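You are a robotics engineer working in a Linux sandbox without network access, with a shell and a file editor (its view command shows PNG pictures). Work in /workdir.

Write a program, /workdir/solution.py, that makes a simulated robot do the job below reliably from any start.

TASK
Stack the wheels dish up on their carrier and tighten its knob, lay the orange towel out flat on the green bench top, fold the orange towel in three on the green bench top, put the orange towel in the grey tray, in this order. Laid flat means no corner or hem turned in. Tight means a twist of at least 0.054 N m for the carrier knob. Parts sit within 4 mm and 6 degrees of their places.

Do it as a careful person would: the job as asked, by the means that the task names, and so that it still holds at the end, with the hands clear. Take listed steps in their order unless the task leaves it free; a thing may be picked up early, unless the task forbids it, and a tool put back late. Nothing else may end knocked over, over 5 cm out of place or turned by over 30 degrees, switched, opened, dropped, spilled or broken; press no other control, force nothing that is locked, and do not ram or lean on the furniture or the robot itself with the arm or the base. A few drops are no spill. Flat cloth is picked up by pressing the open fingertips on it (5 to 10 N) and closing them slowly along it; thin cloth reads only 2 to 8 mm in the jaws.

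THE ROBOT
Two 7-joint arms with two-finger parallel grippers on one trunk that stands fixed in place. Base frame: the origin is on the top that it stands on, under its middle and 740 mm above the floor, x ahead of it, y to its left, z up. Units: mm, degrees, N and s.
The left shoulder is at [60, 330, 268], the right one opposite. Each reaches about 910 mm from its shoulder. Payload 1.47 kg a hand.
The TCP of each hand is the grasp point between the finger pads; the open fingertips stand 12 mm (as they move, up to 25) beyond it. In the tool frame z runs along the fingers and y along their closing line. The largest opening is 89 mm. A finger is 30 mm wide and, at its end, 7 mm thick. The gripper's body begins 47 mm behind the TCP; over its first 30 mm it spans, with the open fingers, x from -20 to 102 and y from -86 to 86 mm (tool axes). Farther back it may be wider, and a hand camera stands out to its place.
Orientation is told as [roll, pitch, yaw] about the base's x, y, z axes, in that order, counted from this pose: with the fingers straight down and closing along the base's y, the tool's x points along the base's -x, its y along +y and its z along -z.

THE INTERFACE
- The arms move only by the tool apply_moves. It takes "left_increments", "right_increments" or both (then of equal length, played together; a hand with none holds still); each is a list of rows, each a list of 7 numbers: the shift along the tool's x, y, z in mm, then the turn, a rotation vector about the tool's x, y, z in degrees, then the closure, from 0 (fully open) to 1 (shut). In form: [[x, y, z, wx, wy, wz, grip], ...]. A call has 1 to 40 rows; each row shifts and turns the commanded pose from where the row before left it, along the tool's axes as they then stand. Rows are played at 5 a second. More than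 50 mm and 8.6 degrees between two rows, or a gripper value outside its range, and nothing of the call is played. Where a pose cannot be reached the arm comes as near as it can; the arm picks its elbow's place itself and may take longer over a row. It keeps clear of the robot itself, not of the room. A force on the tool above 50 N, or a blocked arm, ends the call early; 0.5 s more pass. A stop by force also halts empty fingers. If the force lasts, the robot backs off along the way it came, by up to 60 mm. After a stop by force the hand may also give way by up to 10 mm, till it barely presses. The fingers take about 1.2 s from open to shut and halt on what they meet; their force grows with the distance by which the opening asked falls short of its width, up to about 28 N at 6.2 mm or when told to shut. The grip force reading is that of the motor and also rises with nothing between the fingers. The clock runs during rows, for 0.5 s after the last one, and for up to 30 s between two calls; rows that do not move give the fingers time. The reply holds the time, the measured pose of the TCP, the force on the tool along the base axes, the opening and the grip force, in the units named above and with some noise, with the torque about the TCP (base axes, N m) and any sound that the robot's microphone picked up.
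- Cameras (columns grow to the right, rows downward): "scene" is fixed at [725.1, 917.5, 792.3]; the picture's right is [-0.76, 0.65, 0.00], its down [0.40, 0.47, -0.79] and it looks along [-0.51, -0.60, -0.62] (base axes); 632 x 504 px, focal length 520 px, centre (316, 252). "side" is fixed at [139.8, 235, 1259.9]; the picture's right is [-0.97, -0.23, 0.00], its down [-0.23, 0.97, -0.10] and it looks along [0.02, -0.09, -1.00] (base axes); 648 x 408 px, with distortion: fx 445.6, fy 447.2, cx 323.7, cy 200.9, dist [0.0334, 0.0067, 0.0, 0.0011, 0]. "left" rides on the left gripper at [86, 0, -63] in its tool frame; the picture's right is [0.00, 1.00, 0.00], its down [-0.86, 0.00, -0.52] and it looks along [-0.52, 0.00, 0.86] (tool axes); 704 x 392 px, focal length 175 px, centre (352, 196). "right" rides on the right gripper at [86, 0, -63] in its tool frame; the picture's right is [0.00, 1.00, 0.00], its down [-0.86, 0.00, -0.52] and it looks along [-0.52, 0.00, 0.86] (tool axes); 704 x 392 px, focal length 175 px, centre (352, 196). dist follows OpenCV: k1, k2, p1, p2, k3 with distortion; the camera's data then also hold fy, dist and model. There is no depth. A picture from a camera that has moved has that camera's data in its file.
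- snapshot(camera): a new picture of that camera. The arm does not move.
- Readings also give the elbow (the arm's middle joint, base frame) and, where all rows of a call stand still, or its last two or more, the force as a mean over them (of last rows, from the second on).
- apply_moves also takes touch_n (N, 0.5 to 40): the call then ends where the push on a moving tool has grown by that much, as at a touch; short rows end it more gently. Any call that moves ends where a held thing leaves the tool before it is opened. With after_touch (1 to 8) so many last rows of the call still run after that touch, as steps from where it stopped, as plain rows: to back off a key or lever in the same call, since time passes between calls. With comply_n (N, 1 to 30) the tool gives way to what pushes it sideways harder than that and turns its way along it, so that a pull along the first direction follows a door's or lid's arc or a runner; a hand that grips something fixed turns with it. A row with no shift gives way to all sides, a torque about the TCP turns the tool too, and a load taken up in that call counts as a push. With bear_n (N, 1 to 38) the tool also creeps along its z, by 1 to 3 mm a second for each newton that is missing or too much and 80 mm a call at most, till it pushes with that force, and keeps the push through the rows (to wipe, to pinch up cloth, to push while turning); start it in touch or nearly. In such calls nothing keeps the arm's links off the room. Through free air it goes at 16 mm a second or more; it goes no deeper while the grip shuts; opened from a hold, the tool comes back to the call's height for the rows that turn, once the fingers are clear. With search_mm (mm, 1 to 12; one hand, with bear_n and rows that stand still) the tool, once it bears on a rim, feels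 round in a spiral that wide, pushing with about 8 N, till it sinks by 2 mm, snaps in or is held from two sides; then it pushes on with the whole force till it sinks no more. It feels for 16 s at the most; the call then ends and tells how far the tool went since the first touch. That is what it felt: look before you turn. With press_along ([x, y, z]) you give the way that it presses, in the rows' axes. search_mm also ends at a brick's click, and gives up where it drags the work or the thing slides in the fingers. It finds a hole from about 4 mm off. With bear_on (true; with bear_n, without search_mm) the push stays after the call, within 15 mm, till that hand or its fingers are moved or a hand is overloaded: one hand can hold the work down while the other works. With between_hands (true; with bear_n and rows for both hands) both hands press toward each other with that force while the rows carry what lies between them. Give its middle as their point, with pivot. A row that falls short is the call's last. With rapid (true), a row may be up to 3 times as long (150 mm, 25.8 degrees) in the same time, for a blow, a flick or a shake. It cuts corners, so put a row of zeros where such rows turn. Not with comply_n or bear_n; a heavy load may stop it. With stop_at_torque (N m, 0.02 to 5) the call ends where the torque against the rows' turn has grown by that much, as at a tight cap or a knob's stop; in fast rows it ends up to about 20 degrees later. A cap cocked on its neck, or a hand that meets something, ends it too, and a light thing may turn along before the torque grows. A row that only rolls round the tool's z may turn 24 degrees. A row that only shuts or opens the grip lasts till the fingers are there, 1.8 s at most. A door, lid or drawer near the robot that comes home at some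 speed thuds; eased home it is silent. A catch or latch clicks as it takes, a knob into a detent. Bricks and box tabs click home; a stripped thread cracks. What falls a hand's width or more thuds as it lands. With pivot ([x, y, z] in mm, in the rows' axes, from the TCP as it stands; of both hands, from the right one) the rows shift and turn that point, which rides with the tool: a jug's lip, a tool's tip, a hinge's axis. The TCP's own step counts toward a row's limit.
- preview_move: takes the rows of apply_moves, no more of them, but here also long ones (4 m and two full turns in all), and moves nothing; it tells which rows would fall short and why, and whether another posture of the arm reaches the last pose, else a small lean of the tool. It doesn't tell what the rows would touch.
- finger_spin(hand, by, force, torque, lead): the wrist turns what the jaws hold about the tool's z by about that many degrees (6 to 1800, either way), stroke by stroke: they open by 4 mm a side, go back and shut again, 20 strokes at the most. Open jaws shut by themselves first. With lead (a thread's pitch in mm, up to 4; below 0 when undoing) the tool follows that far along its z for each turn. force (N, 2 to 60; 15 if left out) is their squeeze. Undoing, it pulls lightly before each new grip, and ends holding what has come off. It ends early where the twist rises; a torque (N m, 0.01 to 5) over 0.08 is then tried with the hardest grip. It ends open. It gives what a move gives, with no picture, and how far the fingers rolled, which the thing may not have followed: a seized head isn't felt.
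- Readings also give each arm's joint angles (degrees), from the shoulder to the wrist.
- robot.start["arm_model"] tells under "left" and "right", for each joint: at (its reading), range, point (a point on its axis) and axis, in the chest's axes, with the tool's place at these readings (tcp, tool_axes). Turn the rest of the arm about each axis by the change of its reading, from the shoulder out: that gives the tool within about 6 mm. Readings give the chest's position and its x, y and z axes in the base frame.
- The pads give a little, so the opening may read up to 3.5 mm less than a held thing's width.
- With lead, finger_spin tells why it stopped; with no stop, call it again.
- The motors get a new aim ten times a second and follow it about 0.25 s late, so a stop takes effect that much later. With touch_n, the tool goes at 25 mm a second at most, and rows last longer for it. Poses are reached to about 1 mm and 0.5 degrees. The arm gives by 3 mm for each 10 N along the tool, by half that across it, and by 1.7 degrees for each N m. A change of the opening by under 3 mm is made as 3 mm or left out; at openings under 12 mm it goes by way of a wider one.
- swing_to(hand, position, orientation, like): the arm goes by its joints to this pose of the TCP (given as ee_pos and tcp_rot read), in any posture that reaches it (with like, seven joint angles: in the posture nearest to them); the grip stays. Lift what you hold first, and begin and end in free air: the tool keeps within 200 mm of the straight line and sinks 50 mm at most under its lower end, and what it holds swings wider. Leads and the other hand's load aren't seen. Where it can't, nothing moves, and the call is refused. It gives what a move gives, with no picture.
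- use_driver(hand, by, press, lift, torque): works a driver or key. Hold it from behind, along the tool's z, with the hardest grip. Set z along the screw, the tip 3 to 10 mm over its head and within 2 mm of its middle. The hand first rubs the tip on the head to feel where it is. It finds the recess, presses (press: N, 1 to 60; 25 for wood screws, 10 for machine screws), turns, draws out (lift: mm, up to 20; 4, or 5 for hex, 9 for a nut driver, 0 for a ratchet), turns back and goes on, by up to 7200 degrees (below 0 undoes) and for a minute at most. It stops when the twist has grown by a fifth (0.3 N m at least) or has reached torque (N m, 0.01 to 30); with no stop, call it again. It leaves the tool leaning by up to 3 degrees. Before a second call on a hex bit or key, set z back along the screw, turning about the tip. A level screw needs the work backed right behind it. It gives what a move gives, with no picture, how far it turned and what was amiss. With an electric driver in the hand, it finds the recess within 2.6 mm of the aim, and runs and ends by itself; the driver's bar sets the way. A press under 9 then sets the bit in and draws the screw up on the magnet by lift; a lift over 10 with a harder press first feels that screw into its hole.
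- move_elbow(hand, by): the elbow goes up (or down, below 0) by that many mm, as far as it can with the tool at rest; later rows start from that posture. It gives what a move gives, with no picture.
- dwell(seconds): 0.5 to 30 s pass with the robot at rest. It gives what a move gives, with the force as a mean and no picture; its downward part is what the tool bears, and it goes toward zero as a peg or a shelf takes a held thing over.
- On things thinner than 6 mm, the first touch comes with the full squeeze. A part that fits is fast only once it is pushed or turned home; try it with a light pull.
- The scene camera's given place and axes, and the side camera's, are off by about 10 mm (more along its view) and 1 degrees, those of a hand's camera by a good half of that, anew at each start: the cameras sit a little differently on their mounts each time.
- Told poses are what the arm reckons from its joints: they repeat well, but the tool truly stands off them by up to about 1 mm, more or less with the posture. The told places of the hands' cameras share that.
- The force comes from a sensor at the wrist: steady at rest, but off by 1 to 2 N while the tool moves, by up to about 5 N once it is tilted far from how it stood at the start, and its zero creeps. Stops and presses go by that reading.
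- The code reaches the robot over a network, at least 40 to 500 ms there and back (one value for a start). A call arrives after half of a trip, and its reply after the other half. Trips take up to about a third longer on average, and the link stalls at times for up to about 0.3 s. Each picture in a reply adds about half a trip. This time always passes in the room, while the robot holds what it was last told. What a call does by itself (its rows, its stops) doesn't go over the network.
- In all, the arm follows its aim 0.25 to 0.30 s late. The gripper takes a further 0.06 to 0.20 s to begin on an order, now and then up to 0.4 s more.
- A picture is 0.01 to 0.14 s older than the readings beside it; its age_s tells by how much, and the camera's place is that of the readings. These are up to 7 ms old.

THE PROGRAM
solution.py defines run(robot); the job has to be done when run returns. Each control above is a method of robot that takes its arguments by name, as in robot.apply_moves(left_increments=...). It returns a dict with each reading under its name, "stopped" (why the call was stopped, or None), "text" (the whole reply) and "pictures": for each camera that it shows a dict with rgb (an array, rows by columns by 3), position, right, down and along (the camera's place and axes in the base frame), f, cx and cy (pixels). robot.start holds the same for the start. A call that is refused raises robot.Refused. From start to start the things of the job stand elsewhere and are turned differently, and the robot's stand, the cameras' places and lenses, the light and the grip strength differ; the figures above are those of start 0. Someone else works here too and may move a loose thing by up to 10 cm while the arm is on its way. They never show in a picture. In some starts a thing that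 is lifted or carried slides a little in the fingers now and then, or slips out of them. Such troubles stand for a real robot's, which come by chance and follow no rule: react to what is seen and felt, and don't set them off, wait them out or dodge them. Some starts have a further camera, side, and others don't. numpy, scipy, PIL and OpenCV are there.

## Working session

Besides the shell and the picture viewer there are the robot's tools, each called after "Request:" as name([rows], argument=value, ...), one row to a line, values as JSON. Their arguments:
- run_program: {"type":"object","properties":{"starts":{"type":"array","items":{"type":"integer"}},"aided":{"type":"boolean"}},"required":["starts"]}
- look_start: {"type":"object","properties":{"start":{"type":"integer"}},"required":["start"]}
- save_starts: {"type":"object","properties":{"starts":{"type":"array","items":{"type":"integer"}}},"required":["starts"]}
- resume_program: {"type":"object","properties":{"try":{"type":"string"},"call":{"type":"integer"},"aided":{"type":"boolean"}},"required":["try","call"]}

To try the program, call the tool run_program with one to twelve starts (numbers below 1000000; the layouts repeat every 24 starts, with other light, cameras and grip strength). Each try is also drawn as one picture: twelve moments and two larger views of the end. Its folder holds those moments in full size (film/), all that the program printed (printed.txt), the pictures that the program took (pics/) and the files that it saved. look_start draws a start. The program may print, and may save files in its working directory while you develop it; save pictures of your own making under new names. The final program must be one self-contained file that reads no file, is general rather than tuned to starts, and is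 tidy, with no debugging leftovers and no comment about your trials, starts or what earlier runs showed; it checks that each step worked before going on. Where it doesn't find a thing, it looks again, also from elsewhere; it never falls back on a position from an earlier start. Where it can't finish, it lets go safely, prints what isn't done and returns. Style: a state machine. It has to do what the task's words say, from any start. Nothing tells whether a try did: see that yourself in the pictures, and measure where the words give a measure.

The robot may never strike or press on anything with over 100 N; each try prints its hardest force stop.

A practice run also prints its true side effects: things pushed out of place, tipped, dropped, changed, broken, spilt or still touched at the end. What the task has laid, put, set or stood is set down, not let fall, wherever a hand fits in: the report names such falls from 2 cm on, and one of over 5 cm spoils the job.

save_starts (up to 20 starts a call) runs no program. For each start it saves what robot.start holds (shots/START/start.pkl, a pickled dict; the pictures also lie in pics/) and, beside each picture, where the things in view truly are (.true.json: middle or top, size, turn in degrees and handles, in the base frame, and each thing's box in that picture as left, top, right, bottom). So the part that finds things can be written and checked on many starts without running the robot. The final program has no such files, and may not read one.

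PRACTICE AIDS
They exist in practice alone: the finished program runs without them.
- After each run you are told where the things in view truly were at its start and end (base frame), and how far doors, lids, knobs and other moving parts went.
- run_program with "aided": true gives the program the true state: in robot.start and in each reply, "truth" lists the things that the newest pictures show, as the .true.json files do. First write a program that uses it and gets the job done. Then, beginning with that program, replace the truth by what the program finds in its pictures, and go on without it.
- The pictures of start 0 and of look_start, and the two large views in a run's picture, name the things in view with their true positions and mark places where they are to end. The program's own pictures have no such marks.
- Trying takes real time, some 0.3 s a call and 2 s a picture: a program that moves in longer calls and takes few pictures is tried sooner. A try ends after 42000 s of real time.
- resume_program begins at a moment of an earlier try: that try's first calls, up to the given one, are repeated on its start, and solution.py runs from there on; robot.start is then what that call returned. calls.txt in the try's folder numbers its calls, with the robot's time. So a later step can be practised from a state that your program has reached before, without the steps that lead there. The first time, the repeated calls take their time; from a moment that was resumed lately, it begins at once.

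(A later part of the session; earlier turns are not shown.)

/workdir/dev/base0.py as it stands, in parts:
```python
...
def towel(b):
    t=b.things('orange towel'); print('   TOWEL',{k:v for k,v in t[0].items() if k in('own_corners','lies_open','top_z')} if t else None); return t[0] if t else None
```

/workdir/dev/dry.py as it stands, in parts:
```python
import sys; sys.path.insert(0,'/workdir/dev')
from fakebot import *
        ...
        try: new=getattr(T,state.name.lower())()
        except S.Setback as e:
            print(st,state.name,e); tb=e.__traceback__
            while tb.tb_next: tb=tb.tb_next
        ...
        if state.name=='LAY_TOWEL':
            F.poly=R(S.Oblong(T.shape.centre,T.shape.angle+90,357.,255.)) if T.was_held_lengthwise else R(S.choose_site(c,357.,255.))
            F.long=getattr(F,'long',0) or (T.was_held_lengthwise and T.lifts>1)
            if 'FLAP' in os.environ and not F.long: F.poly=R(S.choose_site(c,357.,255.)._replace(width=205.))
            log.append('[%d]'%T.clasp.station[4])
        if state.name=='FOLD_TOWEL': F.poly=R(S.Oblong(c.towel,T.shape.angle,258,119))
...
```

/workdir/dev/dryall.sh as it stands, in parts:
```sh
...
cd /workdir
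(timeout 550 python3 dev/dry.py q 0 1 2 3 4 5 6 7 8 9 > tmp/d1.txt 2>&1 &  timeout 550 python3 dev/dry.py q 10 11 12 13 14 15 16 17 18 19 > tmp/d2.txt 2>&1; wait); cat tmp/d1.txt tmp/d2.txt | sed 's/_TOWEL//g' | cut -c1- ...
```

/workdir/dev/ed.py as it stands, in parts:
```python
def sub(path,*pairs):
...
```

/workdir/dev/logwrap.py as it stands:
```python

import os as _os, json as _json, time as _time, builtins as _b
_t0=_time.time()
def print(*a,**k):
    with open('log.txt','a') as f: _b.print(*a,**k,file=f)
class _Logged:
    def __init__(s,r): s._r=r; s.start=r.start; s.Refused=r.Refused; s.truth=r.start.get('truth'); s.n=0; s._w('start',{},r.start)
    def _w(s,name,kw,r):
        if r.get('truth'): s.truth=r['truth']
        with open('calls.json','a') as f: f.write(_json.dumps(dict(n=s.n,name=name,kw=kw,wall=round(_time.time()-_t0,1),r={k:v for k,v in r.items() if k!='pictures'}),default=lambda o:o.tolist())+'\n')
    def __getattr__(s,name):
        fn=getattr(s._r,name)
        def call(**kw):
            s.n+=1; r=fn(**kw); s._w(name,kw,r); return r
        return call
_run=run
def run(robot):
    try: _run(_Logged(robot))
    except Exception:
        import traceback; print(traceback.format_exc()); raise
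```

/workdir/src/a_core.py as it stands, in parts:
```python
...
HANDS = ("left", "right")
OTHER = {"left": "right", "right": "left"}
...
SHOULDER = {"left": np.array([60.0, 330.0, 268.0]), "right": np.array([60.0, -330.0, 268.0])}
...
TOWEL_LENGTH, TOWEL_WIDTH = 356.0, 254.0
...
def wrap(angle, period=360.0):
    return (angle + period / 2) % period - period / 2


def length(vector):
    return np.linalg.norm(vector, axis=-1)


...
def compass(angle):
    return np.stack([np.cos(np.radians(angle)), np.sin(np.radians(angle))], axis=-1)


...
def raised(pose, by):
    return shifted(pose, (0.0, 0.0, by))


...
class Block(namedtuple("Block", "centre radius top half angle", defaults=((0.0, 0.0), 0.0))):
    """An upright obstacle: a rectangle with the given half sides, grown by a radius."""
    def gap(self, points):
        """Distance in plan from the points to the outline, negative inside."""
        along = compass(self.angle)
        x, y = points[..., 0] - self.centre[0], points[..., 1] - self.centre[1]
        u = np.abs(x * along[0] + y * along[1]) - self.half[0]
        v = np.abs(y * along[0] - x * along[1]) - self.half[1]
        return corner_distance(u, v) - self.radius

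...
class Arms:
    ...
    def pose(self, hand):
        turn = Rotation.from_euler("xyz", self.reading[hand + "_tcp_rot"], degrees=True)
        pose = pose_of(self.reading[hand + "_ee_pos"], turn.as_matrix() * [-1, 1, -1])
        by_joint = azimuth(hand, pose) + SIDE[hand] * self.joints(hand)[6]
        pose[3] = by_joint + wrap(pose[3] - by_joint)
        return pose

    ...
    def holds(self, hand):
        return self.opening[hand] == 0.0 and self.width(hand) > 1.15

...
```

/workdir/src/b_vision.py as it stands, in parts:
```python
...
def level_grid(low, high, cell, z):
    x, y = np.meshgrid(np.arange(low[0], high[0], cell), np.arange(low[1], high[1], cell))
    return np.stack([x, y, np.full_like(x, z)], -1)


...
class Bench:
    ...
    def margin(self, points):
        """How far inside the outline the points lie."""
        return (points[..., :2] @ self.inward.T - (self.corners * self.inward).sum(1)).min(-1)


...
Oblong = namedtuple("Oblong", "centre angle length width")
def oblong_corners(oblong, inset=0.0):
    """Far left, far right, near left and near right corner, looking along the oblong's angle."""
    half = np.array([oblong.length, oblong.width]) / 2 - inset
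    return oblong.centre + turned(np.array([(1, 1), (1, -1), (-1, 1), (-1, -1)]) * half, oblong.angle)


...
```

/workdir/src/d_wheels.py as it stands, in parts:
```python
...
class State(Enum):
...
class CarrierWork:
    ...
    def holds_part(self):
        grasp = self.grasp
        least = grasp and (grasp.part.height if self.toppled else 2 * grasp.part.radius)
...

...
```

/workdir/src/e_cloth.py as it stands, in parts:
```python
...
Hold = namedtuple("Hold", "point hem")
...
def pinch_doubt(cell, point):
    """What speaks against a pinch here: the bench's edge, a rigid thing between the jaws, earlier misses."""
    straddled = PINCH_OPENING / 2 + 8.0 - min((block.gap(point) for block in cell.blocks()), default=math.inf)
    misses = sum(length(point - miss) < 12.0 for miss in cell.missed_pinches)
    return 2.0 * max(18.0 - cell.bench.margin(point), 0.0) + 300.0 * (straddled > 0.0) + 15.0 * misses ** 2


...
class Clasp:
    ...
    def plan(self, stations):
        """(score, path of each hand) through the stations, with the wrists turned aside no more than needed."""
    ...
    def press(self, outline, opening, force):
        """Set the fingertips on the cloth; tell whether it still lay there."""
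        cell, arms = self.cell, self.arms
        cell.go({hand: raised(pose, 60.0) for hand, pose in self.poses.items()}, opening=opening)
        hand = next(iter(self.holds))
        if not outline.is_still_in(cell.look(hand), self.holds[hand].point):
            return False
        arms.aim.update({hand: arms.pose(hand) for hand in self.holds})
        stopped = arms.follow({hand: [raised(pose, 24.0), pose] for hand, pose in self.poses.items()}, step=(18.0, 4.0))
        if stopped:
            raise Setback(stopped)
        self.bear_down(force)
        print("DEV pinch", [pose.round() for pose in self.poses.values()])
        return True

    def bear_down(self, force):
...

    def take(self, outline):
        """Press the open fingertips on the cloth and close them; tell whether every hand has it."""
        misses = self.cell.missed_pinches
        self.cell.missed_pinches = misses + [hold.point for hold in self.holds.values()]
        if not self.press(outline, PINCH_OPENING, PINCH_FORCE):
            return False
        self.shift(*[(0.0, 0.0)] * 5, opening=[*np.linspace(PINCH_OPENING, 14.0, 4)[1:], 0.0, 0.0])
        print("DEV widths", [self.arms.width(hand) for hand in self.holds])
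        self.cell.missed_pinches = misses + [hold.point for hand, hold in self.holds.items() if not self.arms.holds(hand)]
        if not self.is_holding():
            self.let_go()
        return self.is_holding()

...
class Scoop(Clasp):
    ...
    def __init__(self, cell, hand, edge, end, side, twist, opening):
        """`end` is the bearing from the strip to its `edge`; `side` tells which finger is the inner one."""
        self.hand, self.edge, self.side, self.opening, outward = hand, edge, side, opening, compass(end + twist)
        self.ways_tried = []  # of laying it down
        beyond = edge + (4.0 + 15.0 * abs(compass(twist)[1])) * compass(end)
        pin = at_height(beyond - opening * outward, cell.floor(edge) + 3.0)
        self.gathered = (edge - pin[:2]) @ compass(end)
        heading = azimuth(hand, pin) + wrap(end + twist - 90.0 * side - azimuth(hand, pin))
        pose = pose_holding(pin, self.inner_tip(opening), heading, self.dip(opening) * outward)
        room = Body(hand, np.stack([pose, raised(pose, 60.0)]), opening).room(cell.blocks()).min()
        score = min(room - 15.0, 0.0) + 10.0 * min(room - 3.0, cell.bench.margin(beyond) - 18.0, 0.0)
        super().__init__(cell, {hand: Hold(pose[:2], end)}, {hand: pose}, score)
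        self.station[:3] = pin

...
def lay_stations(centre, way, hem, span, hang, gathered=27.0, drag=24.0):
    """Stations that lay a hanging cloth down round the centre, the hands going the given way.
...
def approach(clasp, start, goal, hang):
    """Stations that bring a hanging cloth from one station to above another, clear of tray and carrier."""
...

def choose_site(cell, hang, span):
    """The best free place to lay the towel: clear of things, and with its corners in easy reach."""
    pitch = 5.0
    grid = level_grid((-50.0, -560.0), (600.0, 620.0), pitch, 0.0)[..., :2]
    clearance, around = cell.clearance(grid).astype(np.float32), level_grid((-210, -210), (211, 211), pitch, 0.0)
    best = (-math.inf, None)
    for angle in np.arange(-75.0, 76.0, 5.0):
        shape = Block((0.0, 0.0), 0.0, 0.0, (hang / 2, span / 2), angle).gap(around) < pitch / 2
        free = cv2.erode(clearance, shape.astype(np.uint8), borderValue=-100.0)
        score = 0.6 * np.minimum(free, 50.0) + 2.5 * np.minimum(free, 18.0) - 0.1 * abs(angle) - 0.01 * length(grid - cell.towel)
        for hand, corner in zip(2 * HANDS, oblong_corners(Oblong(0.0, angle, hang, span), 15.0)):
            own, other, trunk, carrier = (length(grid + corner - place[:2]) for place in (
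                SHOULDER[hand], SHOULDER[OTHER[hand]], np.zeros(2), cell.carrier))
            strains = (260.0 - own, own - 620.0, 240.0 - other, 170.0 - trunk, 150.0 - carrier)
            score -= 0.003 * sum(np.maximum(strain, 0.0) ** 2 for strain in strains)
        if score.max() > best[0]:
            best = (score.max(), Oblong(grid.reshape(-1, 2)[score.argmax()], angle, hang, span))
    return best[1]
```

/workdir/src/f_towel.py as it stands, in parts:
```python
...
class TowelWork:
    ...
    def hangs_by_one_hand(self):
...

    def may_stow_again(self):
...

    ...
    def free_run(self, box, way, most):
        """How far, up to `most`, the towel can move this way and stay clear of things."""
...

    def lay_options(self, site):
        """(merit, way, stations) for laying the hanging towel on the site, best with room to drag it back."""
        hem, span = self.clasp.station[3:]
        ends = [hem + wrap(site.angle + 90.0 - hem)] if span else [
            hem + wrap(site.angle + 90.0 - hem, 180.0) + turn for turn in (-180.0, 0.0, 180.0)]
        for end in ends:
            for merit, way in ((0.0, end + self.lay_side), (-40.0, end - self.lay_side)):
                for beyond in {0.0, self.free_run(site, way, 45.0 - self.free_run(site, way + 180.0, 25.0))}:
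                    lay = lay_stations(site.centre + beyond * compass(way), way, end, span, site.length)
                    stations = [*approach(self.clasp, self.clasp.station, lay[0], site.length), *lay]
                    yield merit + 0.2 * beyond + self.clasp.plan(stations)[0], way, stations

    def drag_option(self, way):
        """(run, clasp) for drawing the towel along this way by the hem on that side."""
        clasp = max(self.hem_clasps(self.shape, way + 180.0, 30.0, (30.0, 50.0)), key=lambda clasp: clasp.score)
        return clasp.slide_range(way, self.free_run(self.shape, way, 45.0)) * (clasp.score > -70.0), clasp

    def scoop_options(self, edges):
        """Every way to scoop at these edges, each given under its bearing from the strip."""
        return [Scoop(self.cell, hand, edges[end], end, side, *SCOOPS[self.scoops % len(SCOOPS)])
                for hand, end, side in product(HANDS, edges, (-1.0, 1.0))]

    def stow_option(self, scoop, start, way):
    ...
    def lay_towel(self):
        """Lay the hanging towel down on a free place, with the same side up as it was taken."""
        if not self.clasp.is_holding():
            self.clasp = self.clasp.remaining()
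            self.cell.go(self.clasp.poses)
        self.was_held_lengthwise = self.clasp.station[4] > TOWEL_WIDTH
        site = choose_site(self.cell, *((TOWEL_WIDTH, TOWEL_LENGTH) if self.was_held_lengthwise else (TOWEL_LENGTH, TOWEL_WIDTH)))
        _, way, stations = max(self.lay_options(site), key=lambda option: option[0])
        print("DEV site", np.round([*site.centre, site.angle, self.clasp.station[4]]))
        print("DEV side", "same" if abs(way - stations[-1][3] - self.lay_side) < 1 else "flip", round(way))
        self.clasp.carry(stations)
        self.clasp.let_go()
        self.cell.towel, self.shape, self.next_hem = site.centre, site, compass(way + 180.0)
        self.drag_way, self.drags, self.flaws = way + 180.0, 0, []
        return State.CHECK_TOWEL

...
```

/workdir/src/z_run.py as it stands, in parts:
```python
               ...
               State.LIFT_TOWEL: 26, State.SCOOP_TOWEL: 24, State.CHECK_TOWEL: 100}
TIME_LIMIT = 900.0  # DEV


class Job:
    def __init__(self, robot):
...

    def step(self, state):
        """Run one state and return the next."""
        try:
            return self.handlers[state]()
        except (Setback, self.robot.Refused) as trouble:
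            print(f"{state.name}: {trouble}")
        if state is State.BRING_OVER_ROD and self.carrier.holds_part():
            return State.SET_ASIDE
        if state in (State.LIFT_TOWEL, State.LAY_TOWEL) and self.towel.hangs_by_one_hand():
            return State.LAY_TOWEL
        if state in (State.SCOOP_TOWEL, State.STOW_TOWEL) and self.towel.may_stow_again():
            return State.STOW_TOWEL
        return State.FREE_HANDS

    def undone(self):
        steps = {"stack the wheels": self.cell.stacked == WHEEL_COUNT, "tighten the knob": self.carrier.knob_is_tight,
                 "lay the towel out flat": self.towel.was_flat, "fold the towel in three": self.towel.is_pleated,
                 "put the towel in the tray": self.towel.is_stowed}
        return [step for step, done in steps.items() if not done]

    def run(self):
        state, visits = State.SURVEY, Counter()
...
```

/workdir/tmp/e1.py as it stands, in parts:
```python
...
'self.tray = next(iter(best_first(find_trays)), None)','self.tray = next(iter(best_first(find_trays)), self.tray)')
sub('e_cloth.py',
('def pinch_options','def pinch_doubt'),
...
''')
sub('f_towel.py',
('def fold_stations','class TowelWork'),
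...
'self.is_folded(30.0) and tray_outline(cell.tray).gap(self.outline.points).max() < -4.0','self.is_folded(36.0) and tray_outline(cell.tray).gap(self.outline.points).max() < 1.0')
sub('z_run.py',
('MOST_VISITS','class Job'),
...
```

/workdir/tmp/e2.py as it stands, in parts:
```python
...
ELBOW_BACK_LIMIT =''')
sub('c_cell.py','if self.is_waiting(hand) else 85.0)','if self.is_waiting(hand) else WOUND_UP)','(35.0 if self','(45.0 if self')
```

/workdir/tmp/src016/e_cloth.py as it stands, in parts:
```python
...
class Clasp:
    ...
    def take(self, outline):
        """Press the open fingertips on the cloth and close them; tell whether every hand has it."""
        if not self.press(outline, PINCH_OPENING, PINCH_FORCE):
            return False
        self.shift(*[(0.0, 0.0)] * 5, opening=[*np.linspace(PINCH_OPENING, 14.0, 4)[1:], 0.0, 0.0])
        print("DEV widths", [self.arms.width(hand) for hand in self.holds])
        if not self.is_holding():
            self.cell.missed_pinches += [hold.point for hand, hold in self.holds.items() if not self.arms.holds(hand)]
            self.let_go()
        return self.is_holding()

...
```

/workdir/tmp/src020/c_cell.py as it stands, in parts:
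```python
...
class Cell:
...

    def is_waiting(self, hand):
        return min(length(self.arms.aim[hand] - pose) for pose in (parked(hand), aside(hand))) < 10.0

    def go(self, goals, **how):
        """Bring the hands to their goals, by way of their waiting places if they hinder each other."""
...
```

```bash
cd /workdir; python3 - <<'E'
import sys; sys.path.insert(0,'/workdir/dev')
from ed import sub
sub('e_cloth.py',
('def choose_site(',None),
'''def lay_sites(cell, hang, span):
    """(score, site): the best free place to lay the towel in each of three ranges of directions,
    clear of things and with its corners in easy reach."""
    pitch, sites = 5.0, []
    grid = level_grid((-50.0, -560.0), (600.0, 620.0), pitch, 0.0)[..., :2]
    clearance, around = cell.clearance(grid).astype(np.float32), level_grid((-210, -210), (211, 211), pitch, 0.0)
    for angle in np.arange(-80.0, 81.0, 5.0):
        shape = Block((0.0, 0.0), 0.0, 0.0, (hang / 2, span / 2), angle).gap(around) < pitch / 2
        free = cv2.erode(clearance, shape.astype(np.uint8), borderValue=-100.0)
        score = 0.6 * np.minimum(free, 50.0) + 2.5 * np.minimum(free, 18.0) - 0.1 * abs(angle) - 0.01 * length(grid - cell.towel)
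        for hand, corner in zip(2 * HANDS, oblong_corners(Oblong(0.0, angle, hang, span), 15.0)):
            own, other, trunk, carrier = (length(grid + corner - place[:2]) for place in (
                SHOULDER[hand], SHOULDER[OTHER[hand]], np.zeros(2), cell.carrier))
            strains = (260.0 - own, own - 620.0, 240.0 - other, 170.0 - trunk, 150.0 - carrier)
            score -= 0.003 * sum(np.maximum(strain, 0.0) ** 2 for strain in strains)
        sites.append((score.max(), Oblong(grid.reshape(-1, 2)[score.argmax()], angle, hang, span)))
    return [max(sites[first:first + 11], key=lambda site: site[0]) for first in (0, 11, 22)]
''')
sub('f_towel.py',
('    def lay_options(self, site):','    def drag_option'),
'''    def lay_options(self, site):
        """(merit, way, stations) for laying the hanging towel on the site, best with room to drag it back."""
        hem, span = self.clasp.station[3:]
        ends = hem + wrap(site.angle + 90.0 - hem, 180.0) + np.array([-180.0, 0.0, 180.0])
        for end in ends[(np.abs(wrap(ends - 90.0)) < 112.0) & (np.abs(ends - hem) <= 180.0)] if span else ends:
            for merit, way in ((0.0, end + self.lay_side), (-40.0, end - self.lay_side)):
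                for beyond in {0.0, self.free_run(site, way, 45.0 - self.free_run(site, way + 180.0, 25.0))}:
                    lay = lay_stations(site.centre + beyond * compass(way), way, end, span, site.length)
                    stations = [*approach(self.clasp, self.clasp.station, lay[0], site.length), *lay]
                    yield merit + 0.2 * beyond + self.clasp.plan(stations)[0], way, stations

    def choose_lay(self):
        """(site, way, stations); a poorer site is weighed only while it could still win."""
        size = (TOWEL_WIDTH, TOWEL_LENGTH) if self.was_held_lengthwise else (TOWEL_LENGTH, TOWEL_WIDTH)
        best = (-math.inf,)
        for score, site in sorted(lay_sites(self.cell, *size), key=lambda pair: -pair[0]):
            if score - 8.0 > best[0]:
                merit, way, stations = max(self.lay_options(site), key=lambda option: option[0])
                best = max(best, (score + merit, site, way, stations), key=lambda option: option[0])
        return best[1:]

''',
('        site = choose_site(','        print("DEV site"'),
'''        site, way, stations = self.choose_lay()
''')
s=open('dev/dry.py').read().replace("S.choose_site(c,357.,255.)","T.shape._replace(length=357.,width=255.)").replace("T.shape._replace(length=357.,width=255.)._replace(width=205.)","T.shape._replace(length=357.,width=205.)").replace("log.append('[%d]'%T.clasp.station[4])","log.append('[%d@%d]'%(T.clasp.station[4],T.shape.angle))")
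open('dev/dry.py','w').write(s)
E
FLAP=1 dev/dryall.sh | sed "s/ same//g; s/'swing [A-Z]*',\? *//g" | cut -c1-170
```

```text
0 FOLD 14 calls 95 elbows 11 t 182 cpu 32 -1.6 -0.8 [223@10] -1.1 -0.4 [221@10] 0.0 -0.7 [323@-80] 0.0 -0.9 [226@10] D40/-7 {}
1 FOLD 14 calls 92 elbows 8 t 192 cpu 28 -1.8 -3.2 [222@-40] -0.9 -1.9 [229@-40] -0.7 -15.5 [324@-20] -0.2 -5.1 [232@35] D45/0 {}
2 FOLD 14 calls 103 elbows 12 t 195 cpu 25 -3.5 -1.5 [240@40] -0.9 -4.0 [229@40] 0.0 -0.8 [323@-45] -1.0 -2.4 [239@40] D35/-8 {}
3 FOLD 14 calls 80 elbows 4 t 172 cpu 40 -8.3 -0.7 [233@80] -0.2 -0.4 [226@80] 0.0 0.0 [323@0] 0.0 -0.6 [227@80] D45/0 {}
4 FOLD 14 calls 94 elbows 7 t 204 cpu 32 -2.5 -3.6 [232@35] -1.4 -2.6 [239@35] -0.6 -4.3 [329@-15] -0.3 -5.1 [232@35] D45/-3 {}
5 FOLD 14 calls 87 elbows 4 t 196 cpu 34 -1.1 -1.9 [226@50] -0.6 -5.1 [234@50] 0.0 -0.8 [323@-35] -1.4 -3.0 [235@50] D30/-3 {}
6 LIFT there is no clear way for the arm
WHY {'left': array([358.7, 639.3, 240. ,  46. ,   0. ,   0. ]), 'right': array([ 358.7, -639.3,  240. ,  -46. ,    0. ,    0. ])} {'left': array([481.7, 349.4,  84.3,  -4
left [122. 133. 147. 162. 161. 160. 151. 128.] [391. 384. 377. 372. 367. 364. 361. 360.]
right [122. 142. 150. 143. 136. 128. 121. 113. 106.  99.  91.  84.  76.  69.  61.  54.  47.  39.  32.  12.] [391. 384. 377. 372. 368. 365. 363. 363. 364. 366. 370. 375. 3
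6 LIFT 10 calls 71 elbows 13 t 135 cpu 28 -2.5 -1.3 [221@40] -1.5 -2.9 [233@40] 0.0 -3.6 [323@-5] {}
7 FOLD 14 calls 88 elbows 7 t 180 cpu 36 -0.8 -3.4 [232@0] 0.0 -0.5 [227@0] 0.0 -4.2 [323@0] 0.0 -3.6 [226@0] D40/-6 {}
8 FOLD 14 calls 83 elbows 5 t 175 cpu 36 -0.1 -4.1 [231@0] 0.0 -0.5 [227@0] 0.0 -4.1 [323@0] 0.0 -3.5 [230@0] D40/-6 {}
9 FOLD 14 calls 81 elbows 5 t 174 cpu 29 -1.6 -3.7 [221@0] 0.0 -0.5 [227@0] 0.0 -3.9 [323@0] -0.3 -3.8 [230@0] D35/0 {}
10 LIFT there is no clear way for the arm
WHY {'left': array([358.7, 639.3, 240. ,  46. ,   0. ,   0. ]), 'right': array([ 358.7, -639.3,  240. ,  -46. ,    0. ,    0. ])} {'left': array([481.7, 349.4,  84.3,  -4
left [122. 133. 147. 162. 161. 160. 151. 128.] [414. 407. 402. 397. 394. 391. 390. 390.]
right [122. 141. 150. 143. 136. 128. 121. 113. 106.  99.  91.  84.  76.  69.  61.  54.  47.  39.  32.  12.  12.] [391. 383. 377. 371. 367. 364. 362. 362. 363. 365. 369. 3
10 LIFT 10 calls 64 elbows 10 t 123 cpu 20 -1.2 -3.3 [222@40] -1.4 -2.4 [228@40] 0.0 -3.4 [323@-5] {'left joint7 LAY'}
11 FOLD 14 calls 94 elbows 10 t 193 cpu 27 -2.2 -16.0 [221@-40] -1.3 -2.9 [233@-40] 0.0 -3.4 [323@0] -0.9 -4.8 [226@-40] D45/0 {}
12 LIFT there is no clear way for the arm
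WHY {'left': array([358.7, 639.3, 240. ,  46. ,   0. ,   0. ]), 'right': array([ 358.7, -639.3,  240. ,  -46. ,    0. ,    0. ])} {'left': array([ 263.6, -367.7,   85.8, 
left [122. 142. 157. 153. 149. 145. 141. 137. 133. 129. 124. 112. 101.  89.  77.  65.  53.  40.  28.  15.  17.] [406. 399. 393. 388. 385. 383. 382. 382. 384. 387. 391. 39
right [122. 130. 140. 130. 116. 110. 111.] [390. 383. 376. 370. 366. 363. 361.]
12 LIFT 1 calls 3 elbows 0 t 6 cpu 2  
13 FOLD 14 calls 104 elbows 10 t 203 cpu 24 -2.9 -2.0 [246@-40] -0.9 -2.2 [233@-40] 0.0 -0.6 [322@50] -1.5 -4.0 [228@-40] D35/0 {}
14 FOLD 14 calls 92 elbows 10 t 184 cpu 28 -2.4 -2.4 [226@-45] -1.2 -0.6 [228@-45] -1.3 -2.5 [328@-25] -0.3 -3.1 [232@55] D15/0 {}
15 FOLD 14 calls 95 elbows 8 t 200 cpu 28 -1.9 -0.5 [241@0] 0.0 -0.2 [227@0] 0.0 -3.6 [323@0] -1.1 -3.7 [226@0] D35/0 {}
16 FOLD 13 calls 77 elbows 8 t 157 cpu 41 -0.2 -5.1 [223@0] 0.0 -0.8 [227@0] 0.0 -0.7 [323@75] -0.2 -1.4 [232@-20] D10/-10 {}
17 FOLD 14 calls 91 elbows 7 t 180 cpu 45 0.0 -4.3 [226@5] 0.0 -0.2 [226@5] 0.0 -1.1 [323@-80] 0.0 -0.2 [230@5] D15/0 {}
18 FOLD 13 calls 82 elbows 11 t 153 cpu 37 0.0 -3.9 [231@5] -2.4 -1.1 [221@5] 0.0 0.0 [323@-80] -1.6 -0.9 [228@5] D5/0 {}
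19 FOLD 13 calls 85 elbows 10 t 177 cpu 34 -1.2 -10.8 [222@-35] -1.3 -2.4 [232@-35] 0.0 -0.7 [323@15] -4.2 -3.1 [229@-35] D10/-13 {}
```

```bash
cd /workdir; python3 - <<'E'
import sys; sys.path.insert(0,'/workdir/dev')
from ed import sub
sub('e_cloth.py',
'''    misses = sum(length(point - miss) < 12.0 for miss in cell.missed_pinches)
    return 2.0 * max(18.0 - cell.bench.margin(point), 0.0) + 300.0 * (straddled > 0.0) + 15.0 * misses ** 2
''','''    return 2.0 * max(18.0 - cell.bench.margin(point), 0.0) + 300.0 * (straddled > 0.0) + 15.0 * cell.misses_at(point) ** 2
''',
'''        cell, arms = self.cell, self.arms
        cell.go({hand: raised(pose, 60.0) for hand, pose in self.poses.items()}, opening=opening)
''','''        cell, arms, misses = self.cell, self.arms, self.cell.missed_pinches
        cell.missed_pinches = misses + [hold.point for hold in self.holds.values()]  # until the hands have got there
        cell.go({hand: raised(pose, 60.0) for hand, pose in self.poses.items()}, opening=opening)
''',
'''        self.bear_down(force)
''','''        self.bear_down(force)
        cell.missed_pinches = misses
''',
'''        misses = self.cell.missed_pinches
        self.cell.missed_pinches = misses + [hold.point for hold in self.holds.values()]
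        if not self.press''','''        if not self.press''',
'self.cell.missed_pinches = misses + [hold.point for hand, hold','self.cell.missed_pinches += [hold.point for hand, hold',
'''        super().__init__(cell, {hand: Hold(pose[:2], end)}, {hand: pose}, score)''',
'''        super().__init__(cell, {hand: Hold(edge, end)}, {hand: pose}, score - 15.0 * cell.misses_at(edge) ** 2)''')
sub('c_cell.py','''    def is_waiting(self, hand):''','''    def misses_at(self, point):
        return sum(length(point - miss) < 12.0 for miss in self.missed_pinches)

    def is_waiting(self, hand):''')
sub('z_run.py',
('    def step(self, state):','    def undone'),
'''    def step(self, state):
        """Run one state and return the next."""
        try:
            return self.handlers[state]()
        except (Setback, self.robot.Refused) as trouble:
            print(f"{state.name}: {trouble}")
            return self.recovery(state, trouble)

    def recovery(self, state, trouble):
        """The state that follows a setback."""
        if state is State.BRING_OVER_ROD and self.carrier.holds_part():
            return State.SET_ASIDE
        if state in (State.LIFT_TOWEL, State.LAY_TOWEL) and self.towel.hangs_by_one_hand():
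            return State.LAY_TOWEL
        if state in (State.SCOOP_TOWEL, State.STOW_TOWEL) and self.towel.may_stow_again():
            return State.STOW_TOWEL
        if state in TAKING_HOLD and isinstance(trouble, NoWay):
            return State.CHECK_TOWEL
        return State.FREE_HANDS

''',
'''TIME_LIMIT = 900.0  # DEV
''','''TAKING_HOLD = (State.LIFT_TOWEL, State.SMOOTH_TOWEL, State.FOLD_TOWEL, State.SCOOP_TOWEL)
TIME_LIMIT = 900.0  # DEV
''')
s=open('dev/dry.py').read()
s=s.replace("""        except S.Setback as e:
""","""        except S.NoWay as e: log.append('NOWAY'); state=S.State.CHECK_TOWEL; continue
        except S.Setback as e:
""")
open('dev/dry.py','w').write(s)
E
(FLAP=1 python3 dev/dry.py q 6 10 12 | sed "s/ same//g; s/'swing [A-Z_]*',\? *//g" | cut -c1-200) & (dev/dryall.sh | sed "s/ same//g; s/'swing [A-Z]*',\? *//g" | cut -c1-170); wait
```

```text
6 FOLD_TOWEL 16 calls 118 elbows 17 t 223 cpu 50 -2.5 -1.3 [221@40] -1.5 -2.9 [233@40] 0.0 -3.6 [323@-5] NOWAY -1.9 -4.0 [226@40] D45/0 {}
10 FOLD_TOWEL 16 calls 109 elbows 14 t 211 cpu 44 -1.2 -3.3 [222@40] -1.4 -2.4 [228@40] 0.0 -3.4 [323@-5] NOWAY -1.9 -4.0 [226@40] D45/0 {'left joint7 LAY_TOWEL', }
12 FOLD_TOWEL 18 calls 91 elbows 5 t 186 cpu 41 NOWAY NOWAY -0.5 -0.3 [0@-65] 0.0 -0.7 [228@-65] -0.3 -0.6 [323@0] -0.3 -0.8 [226@-65] D45/-4 {}
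0 DONE 10 calls 73 elbows 8 t 127 cpu 17 -1.6 -0.8 [223@10] D40/-7 F10/0/204 0.0 Sleft -80 0 [ -2. 207.] 0.0 -0.1 -0.2 {}
1 DONE 10 calls 79 elbows 8 t 146 cpu 18 -1.8 -3.2 [222@-40] D15/-10 F-40/-4/204 0.0 Sright 50 0 [-1.  8.] 0.0 -0.3 -0.6 {}
2 DONE 10 calls 79 elbows 9 t 145 cpu 21 -3.5 -1.5 [240@40] D35/-8 F220/-10/214 -2.1 Sright -50 0 [ -3. 161.] 0.0 -0.1 -1.0 {}
3 DONE 10 calls 69 elbows 7 t 133 cpu 26 -8.3 -0.7 [233@80] D45/0 F80/0/204 0.0 Sright -10 0 [ -1. -21.] 0.0 -0.5 -0.3 
4 DONE 10 calls 76 elbows 5 t 159 cpu 20 -2.5 -3.6 [232@35] D45/-3 F35/-20/213 -2.8 Sright 125 0 [ -3. 185.] 0.0 0.0 -4.5 {}
5 DONE 10 calls 66 elbows 3 t 133 cpu 17 -1.1 -1.9 [226@50] D30/-3 F50/-10/212 -1.3 Sleft -40 0 [ -1. -12.] 0.0 -0.1 -0.1 {}
6 DONE 10 calls 81 elbows 11 t 157 cpu 19 -2.5 -1.3 [221@40] D45/0 F220/-13/213 -2.7 Sright -50 0 [ -3. 194.] 0.0 0.0 -1.0 {}
7 DONE 10 calls 70 elbows 7 t 130 cpu 11 -0.8 -3.4 [232@0] D35/0 F0/0/205 0.0 Sright 90 0 [-2. 26.] 0.0 -0.3 -0.3 {}
8 DONE 10 calls 58 elbows 1 t 118 cpu 11 -0.1 -4.1 [231@0] D35/0 F0/0/205 0.0 Sright 90 0 [ -3. 172.] 0.0 0.0 -2.0 {}
9 DONE 10 calls 65 elbows 4 t 130 cpu 12 -1.6 -3.7 [221@0] D35/0 F0/0/203 0.0 Sright 90 0 [ -2. 167.] 0.0 0.0 -2.0 {}
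10 DONE 10 calls 73 elbows 6 t 153 cpu 19 -1.2 -3.3 [222@40] D45/0 F220/-10/213 -3.0 Sright -50 0 [ -2. 201.] 0.0 0.0 0.0 {'left joint7 LAY', }
11 DONE 10 calls 73 elbows 8 t 139 cpu 18 -2.2 -16.0 [221@-40] D45/0 F-40/-13/212 -1.9 Sright 50 0 [ -1. -22.] 0.0 -0.1 0.0 {}
12 DONE 14 calls 75 elbows 5 t 145 cpu 21 NOWAY NOWAY -0.5 -0.3 [0@-65] D45/-3 F115/-1/205 -0.1 Sright 205 0 [ -0. 195.] 0.0 0.0 0.0 {}
13 DONE 10 calls 82 elbows 7 t 152 cpu 18 -2.9 -2.0 [246@-40] D35/0 F-40/-10/213 -0.9 Sright 50 0 [ -2. -11.] 0.0 -0.4 -0.4 {}
14 DONE 9 calls 64 elbows 7 t 122 cpu 13 -2.4 -2.4 [226@-45] D0/-4 F-45/-4/205 0.0 Sright 45 0 [ -2. -27.] 0.0 -0.3 0.0 {}
15 DONE 10 calls 81 elbows 10 t 144 cpu 17 -1.9 -0.5 [241@0] D40/-6 F0/0/204 0.0 Sright 90 0 [-2. 16.] 0.0 -0.3 -0.2 {}
16 DONE 9 calls 56 elbows 3 t 113 cpu 16 -0.2 -5.1 [223@0] D10/0 F180/-6/213 -2.3 Sleft -90 0 [ -4. 184.] 0.0 -0.8 -2.3 {'swing CHECK_TRAY', }
17 DONE 10 calls 75 elbows 6 t 133 cpu 16 0.0 -4.3 [226@5] D45/-3 F185/-1/204 -1.2 Sleft 95 0 [ -3. 186.] 0.0 -0.4 -0.4 {}
18 DONE 10 calls 78 elbows 10 t 123 cpu 11 0.0 -3.9 [231@5] D45/-16 F5/-13/213 -0.5 Sleft 95 0 [ -2. 184.] 0.0 0.0 0.0 {}
19 DONE 10 calls 84 elbows 10 t 154 cpu 12 -1.2 -10.8 [222@-35] D45/0 F-35/-19/212 -1.8 Sright 55 0 [-1.  5.] 0.0 -0.2 -0.3 {}
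```

```bash
cd /workdir; ls; ls src dev; wc -l src/*.py; cat dev/build.sh
```

```text
__pycache__
dev
pics
runs
shots
solution.py
src
start0
tmp
dev:
at.py
base0.py
brief.py
build.sh
corner.py
devlib.py
dry.py
dryall.sh
dryx.py
e1.py
e2.py
e3.py
ear.py
ed.py
fake.py
fakebot.py
folded.py
foldmove.py
fromstate.py
held.py
jumps.py
knob.py
leans.py
lifts.py
logwrap.py
mont.py
mounts.json
ops.py
parts.py
pinch.py
plan.py
replay.py
resume.py
rooms.py
rs.py
short.py
show.py
slips.py
sn.py
spin.py
states.py
story.py
stowpics.py
tale.py
tops.py
tops2.py
tuck.py
turns.py
vis.py
wallfit.py
x10.py
x11.py
x6.py
x7.py
x8.py
x9.py
xb.sh
xv.sh
zoom.py

src:
a_core.py
b_vision.py
c_cell.py
d_wheels.py
e_cloth.py
f_towel.py
z_run.py
   495 src/a_core.py
   439 src/b_vision.py
   241 src/c_cell.py
   379 src/d_wheels.py
   313 src/e_cloth.py
   357 src/f_towel.py
    90 src/z_run.py
  2314 total
#!/bin/bash
# build.sh dev|final
cd /workdir
if [ "$1" = final ]; then cat src/[a-z]_*.py | grep -v '"DEV\|# DEV' > solution.py; else cat src/[a-z]_*.py dev/logwrap.py dev/states.py $2 > solution.py; fi
python3 -m py_compile solution.py && wc -l solution.py
```

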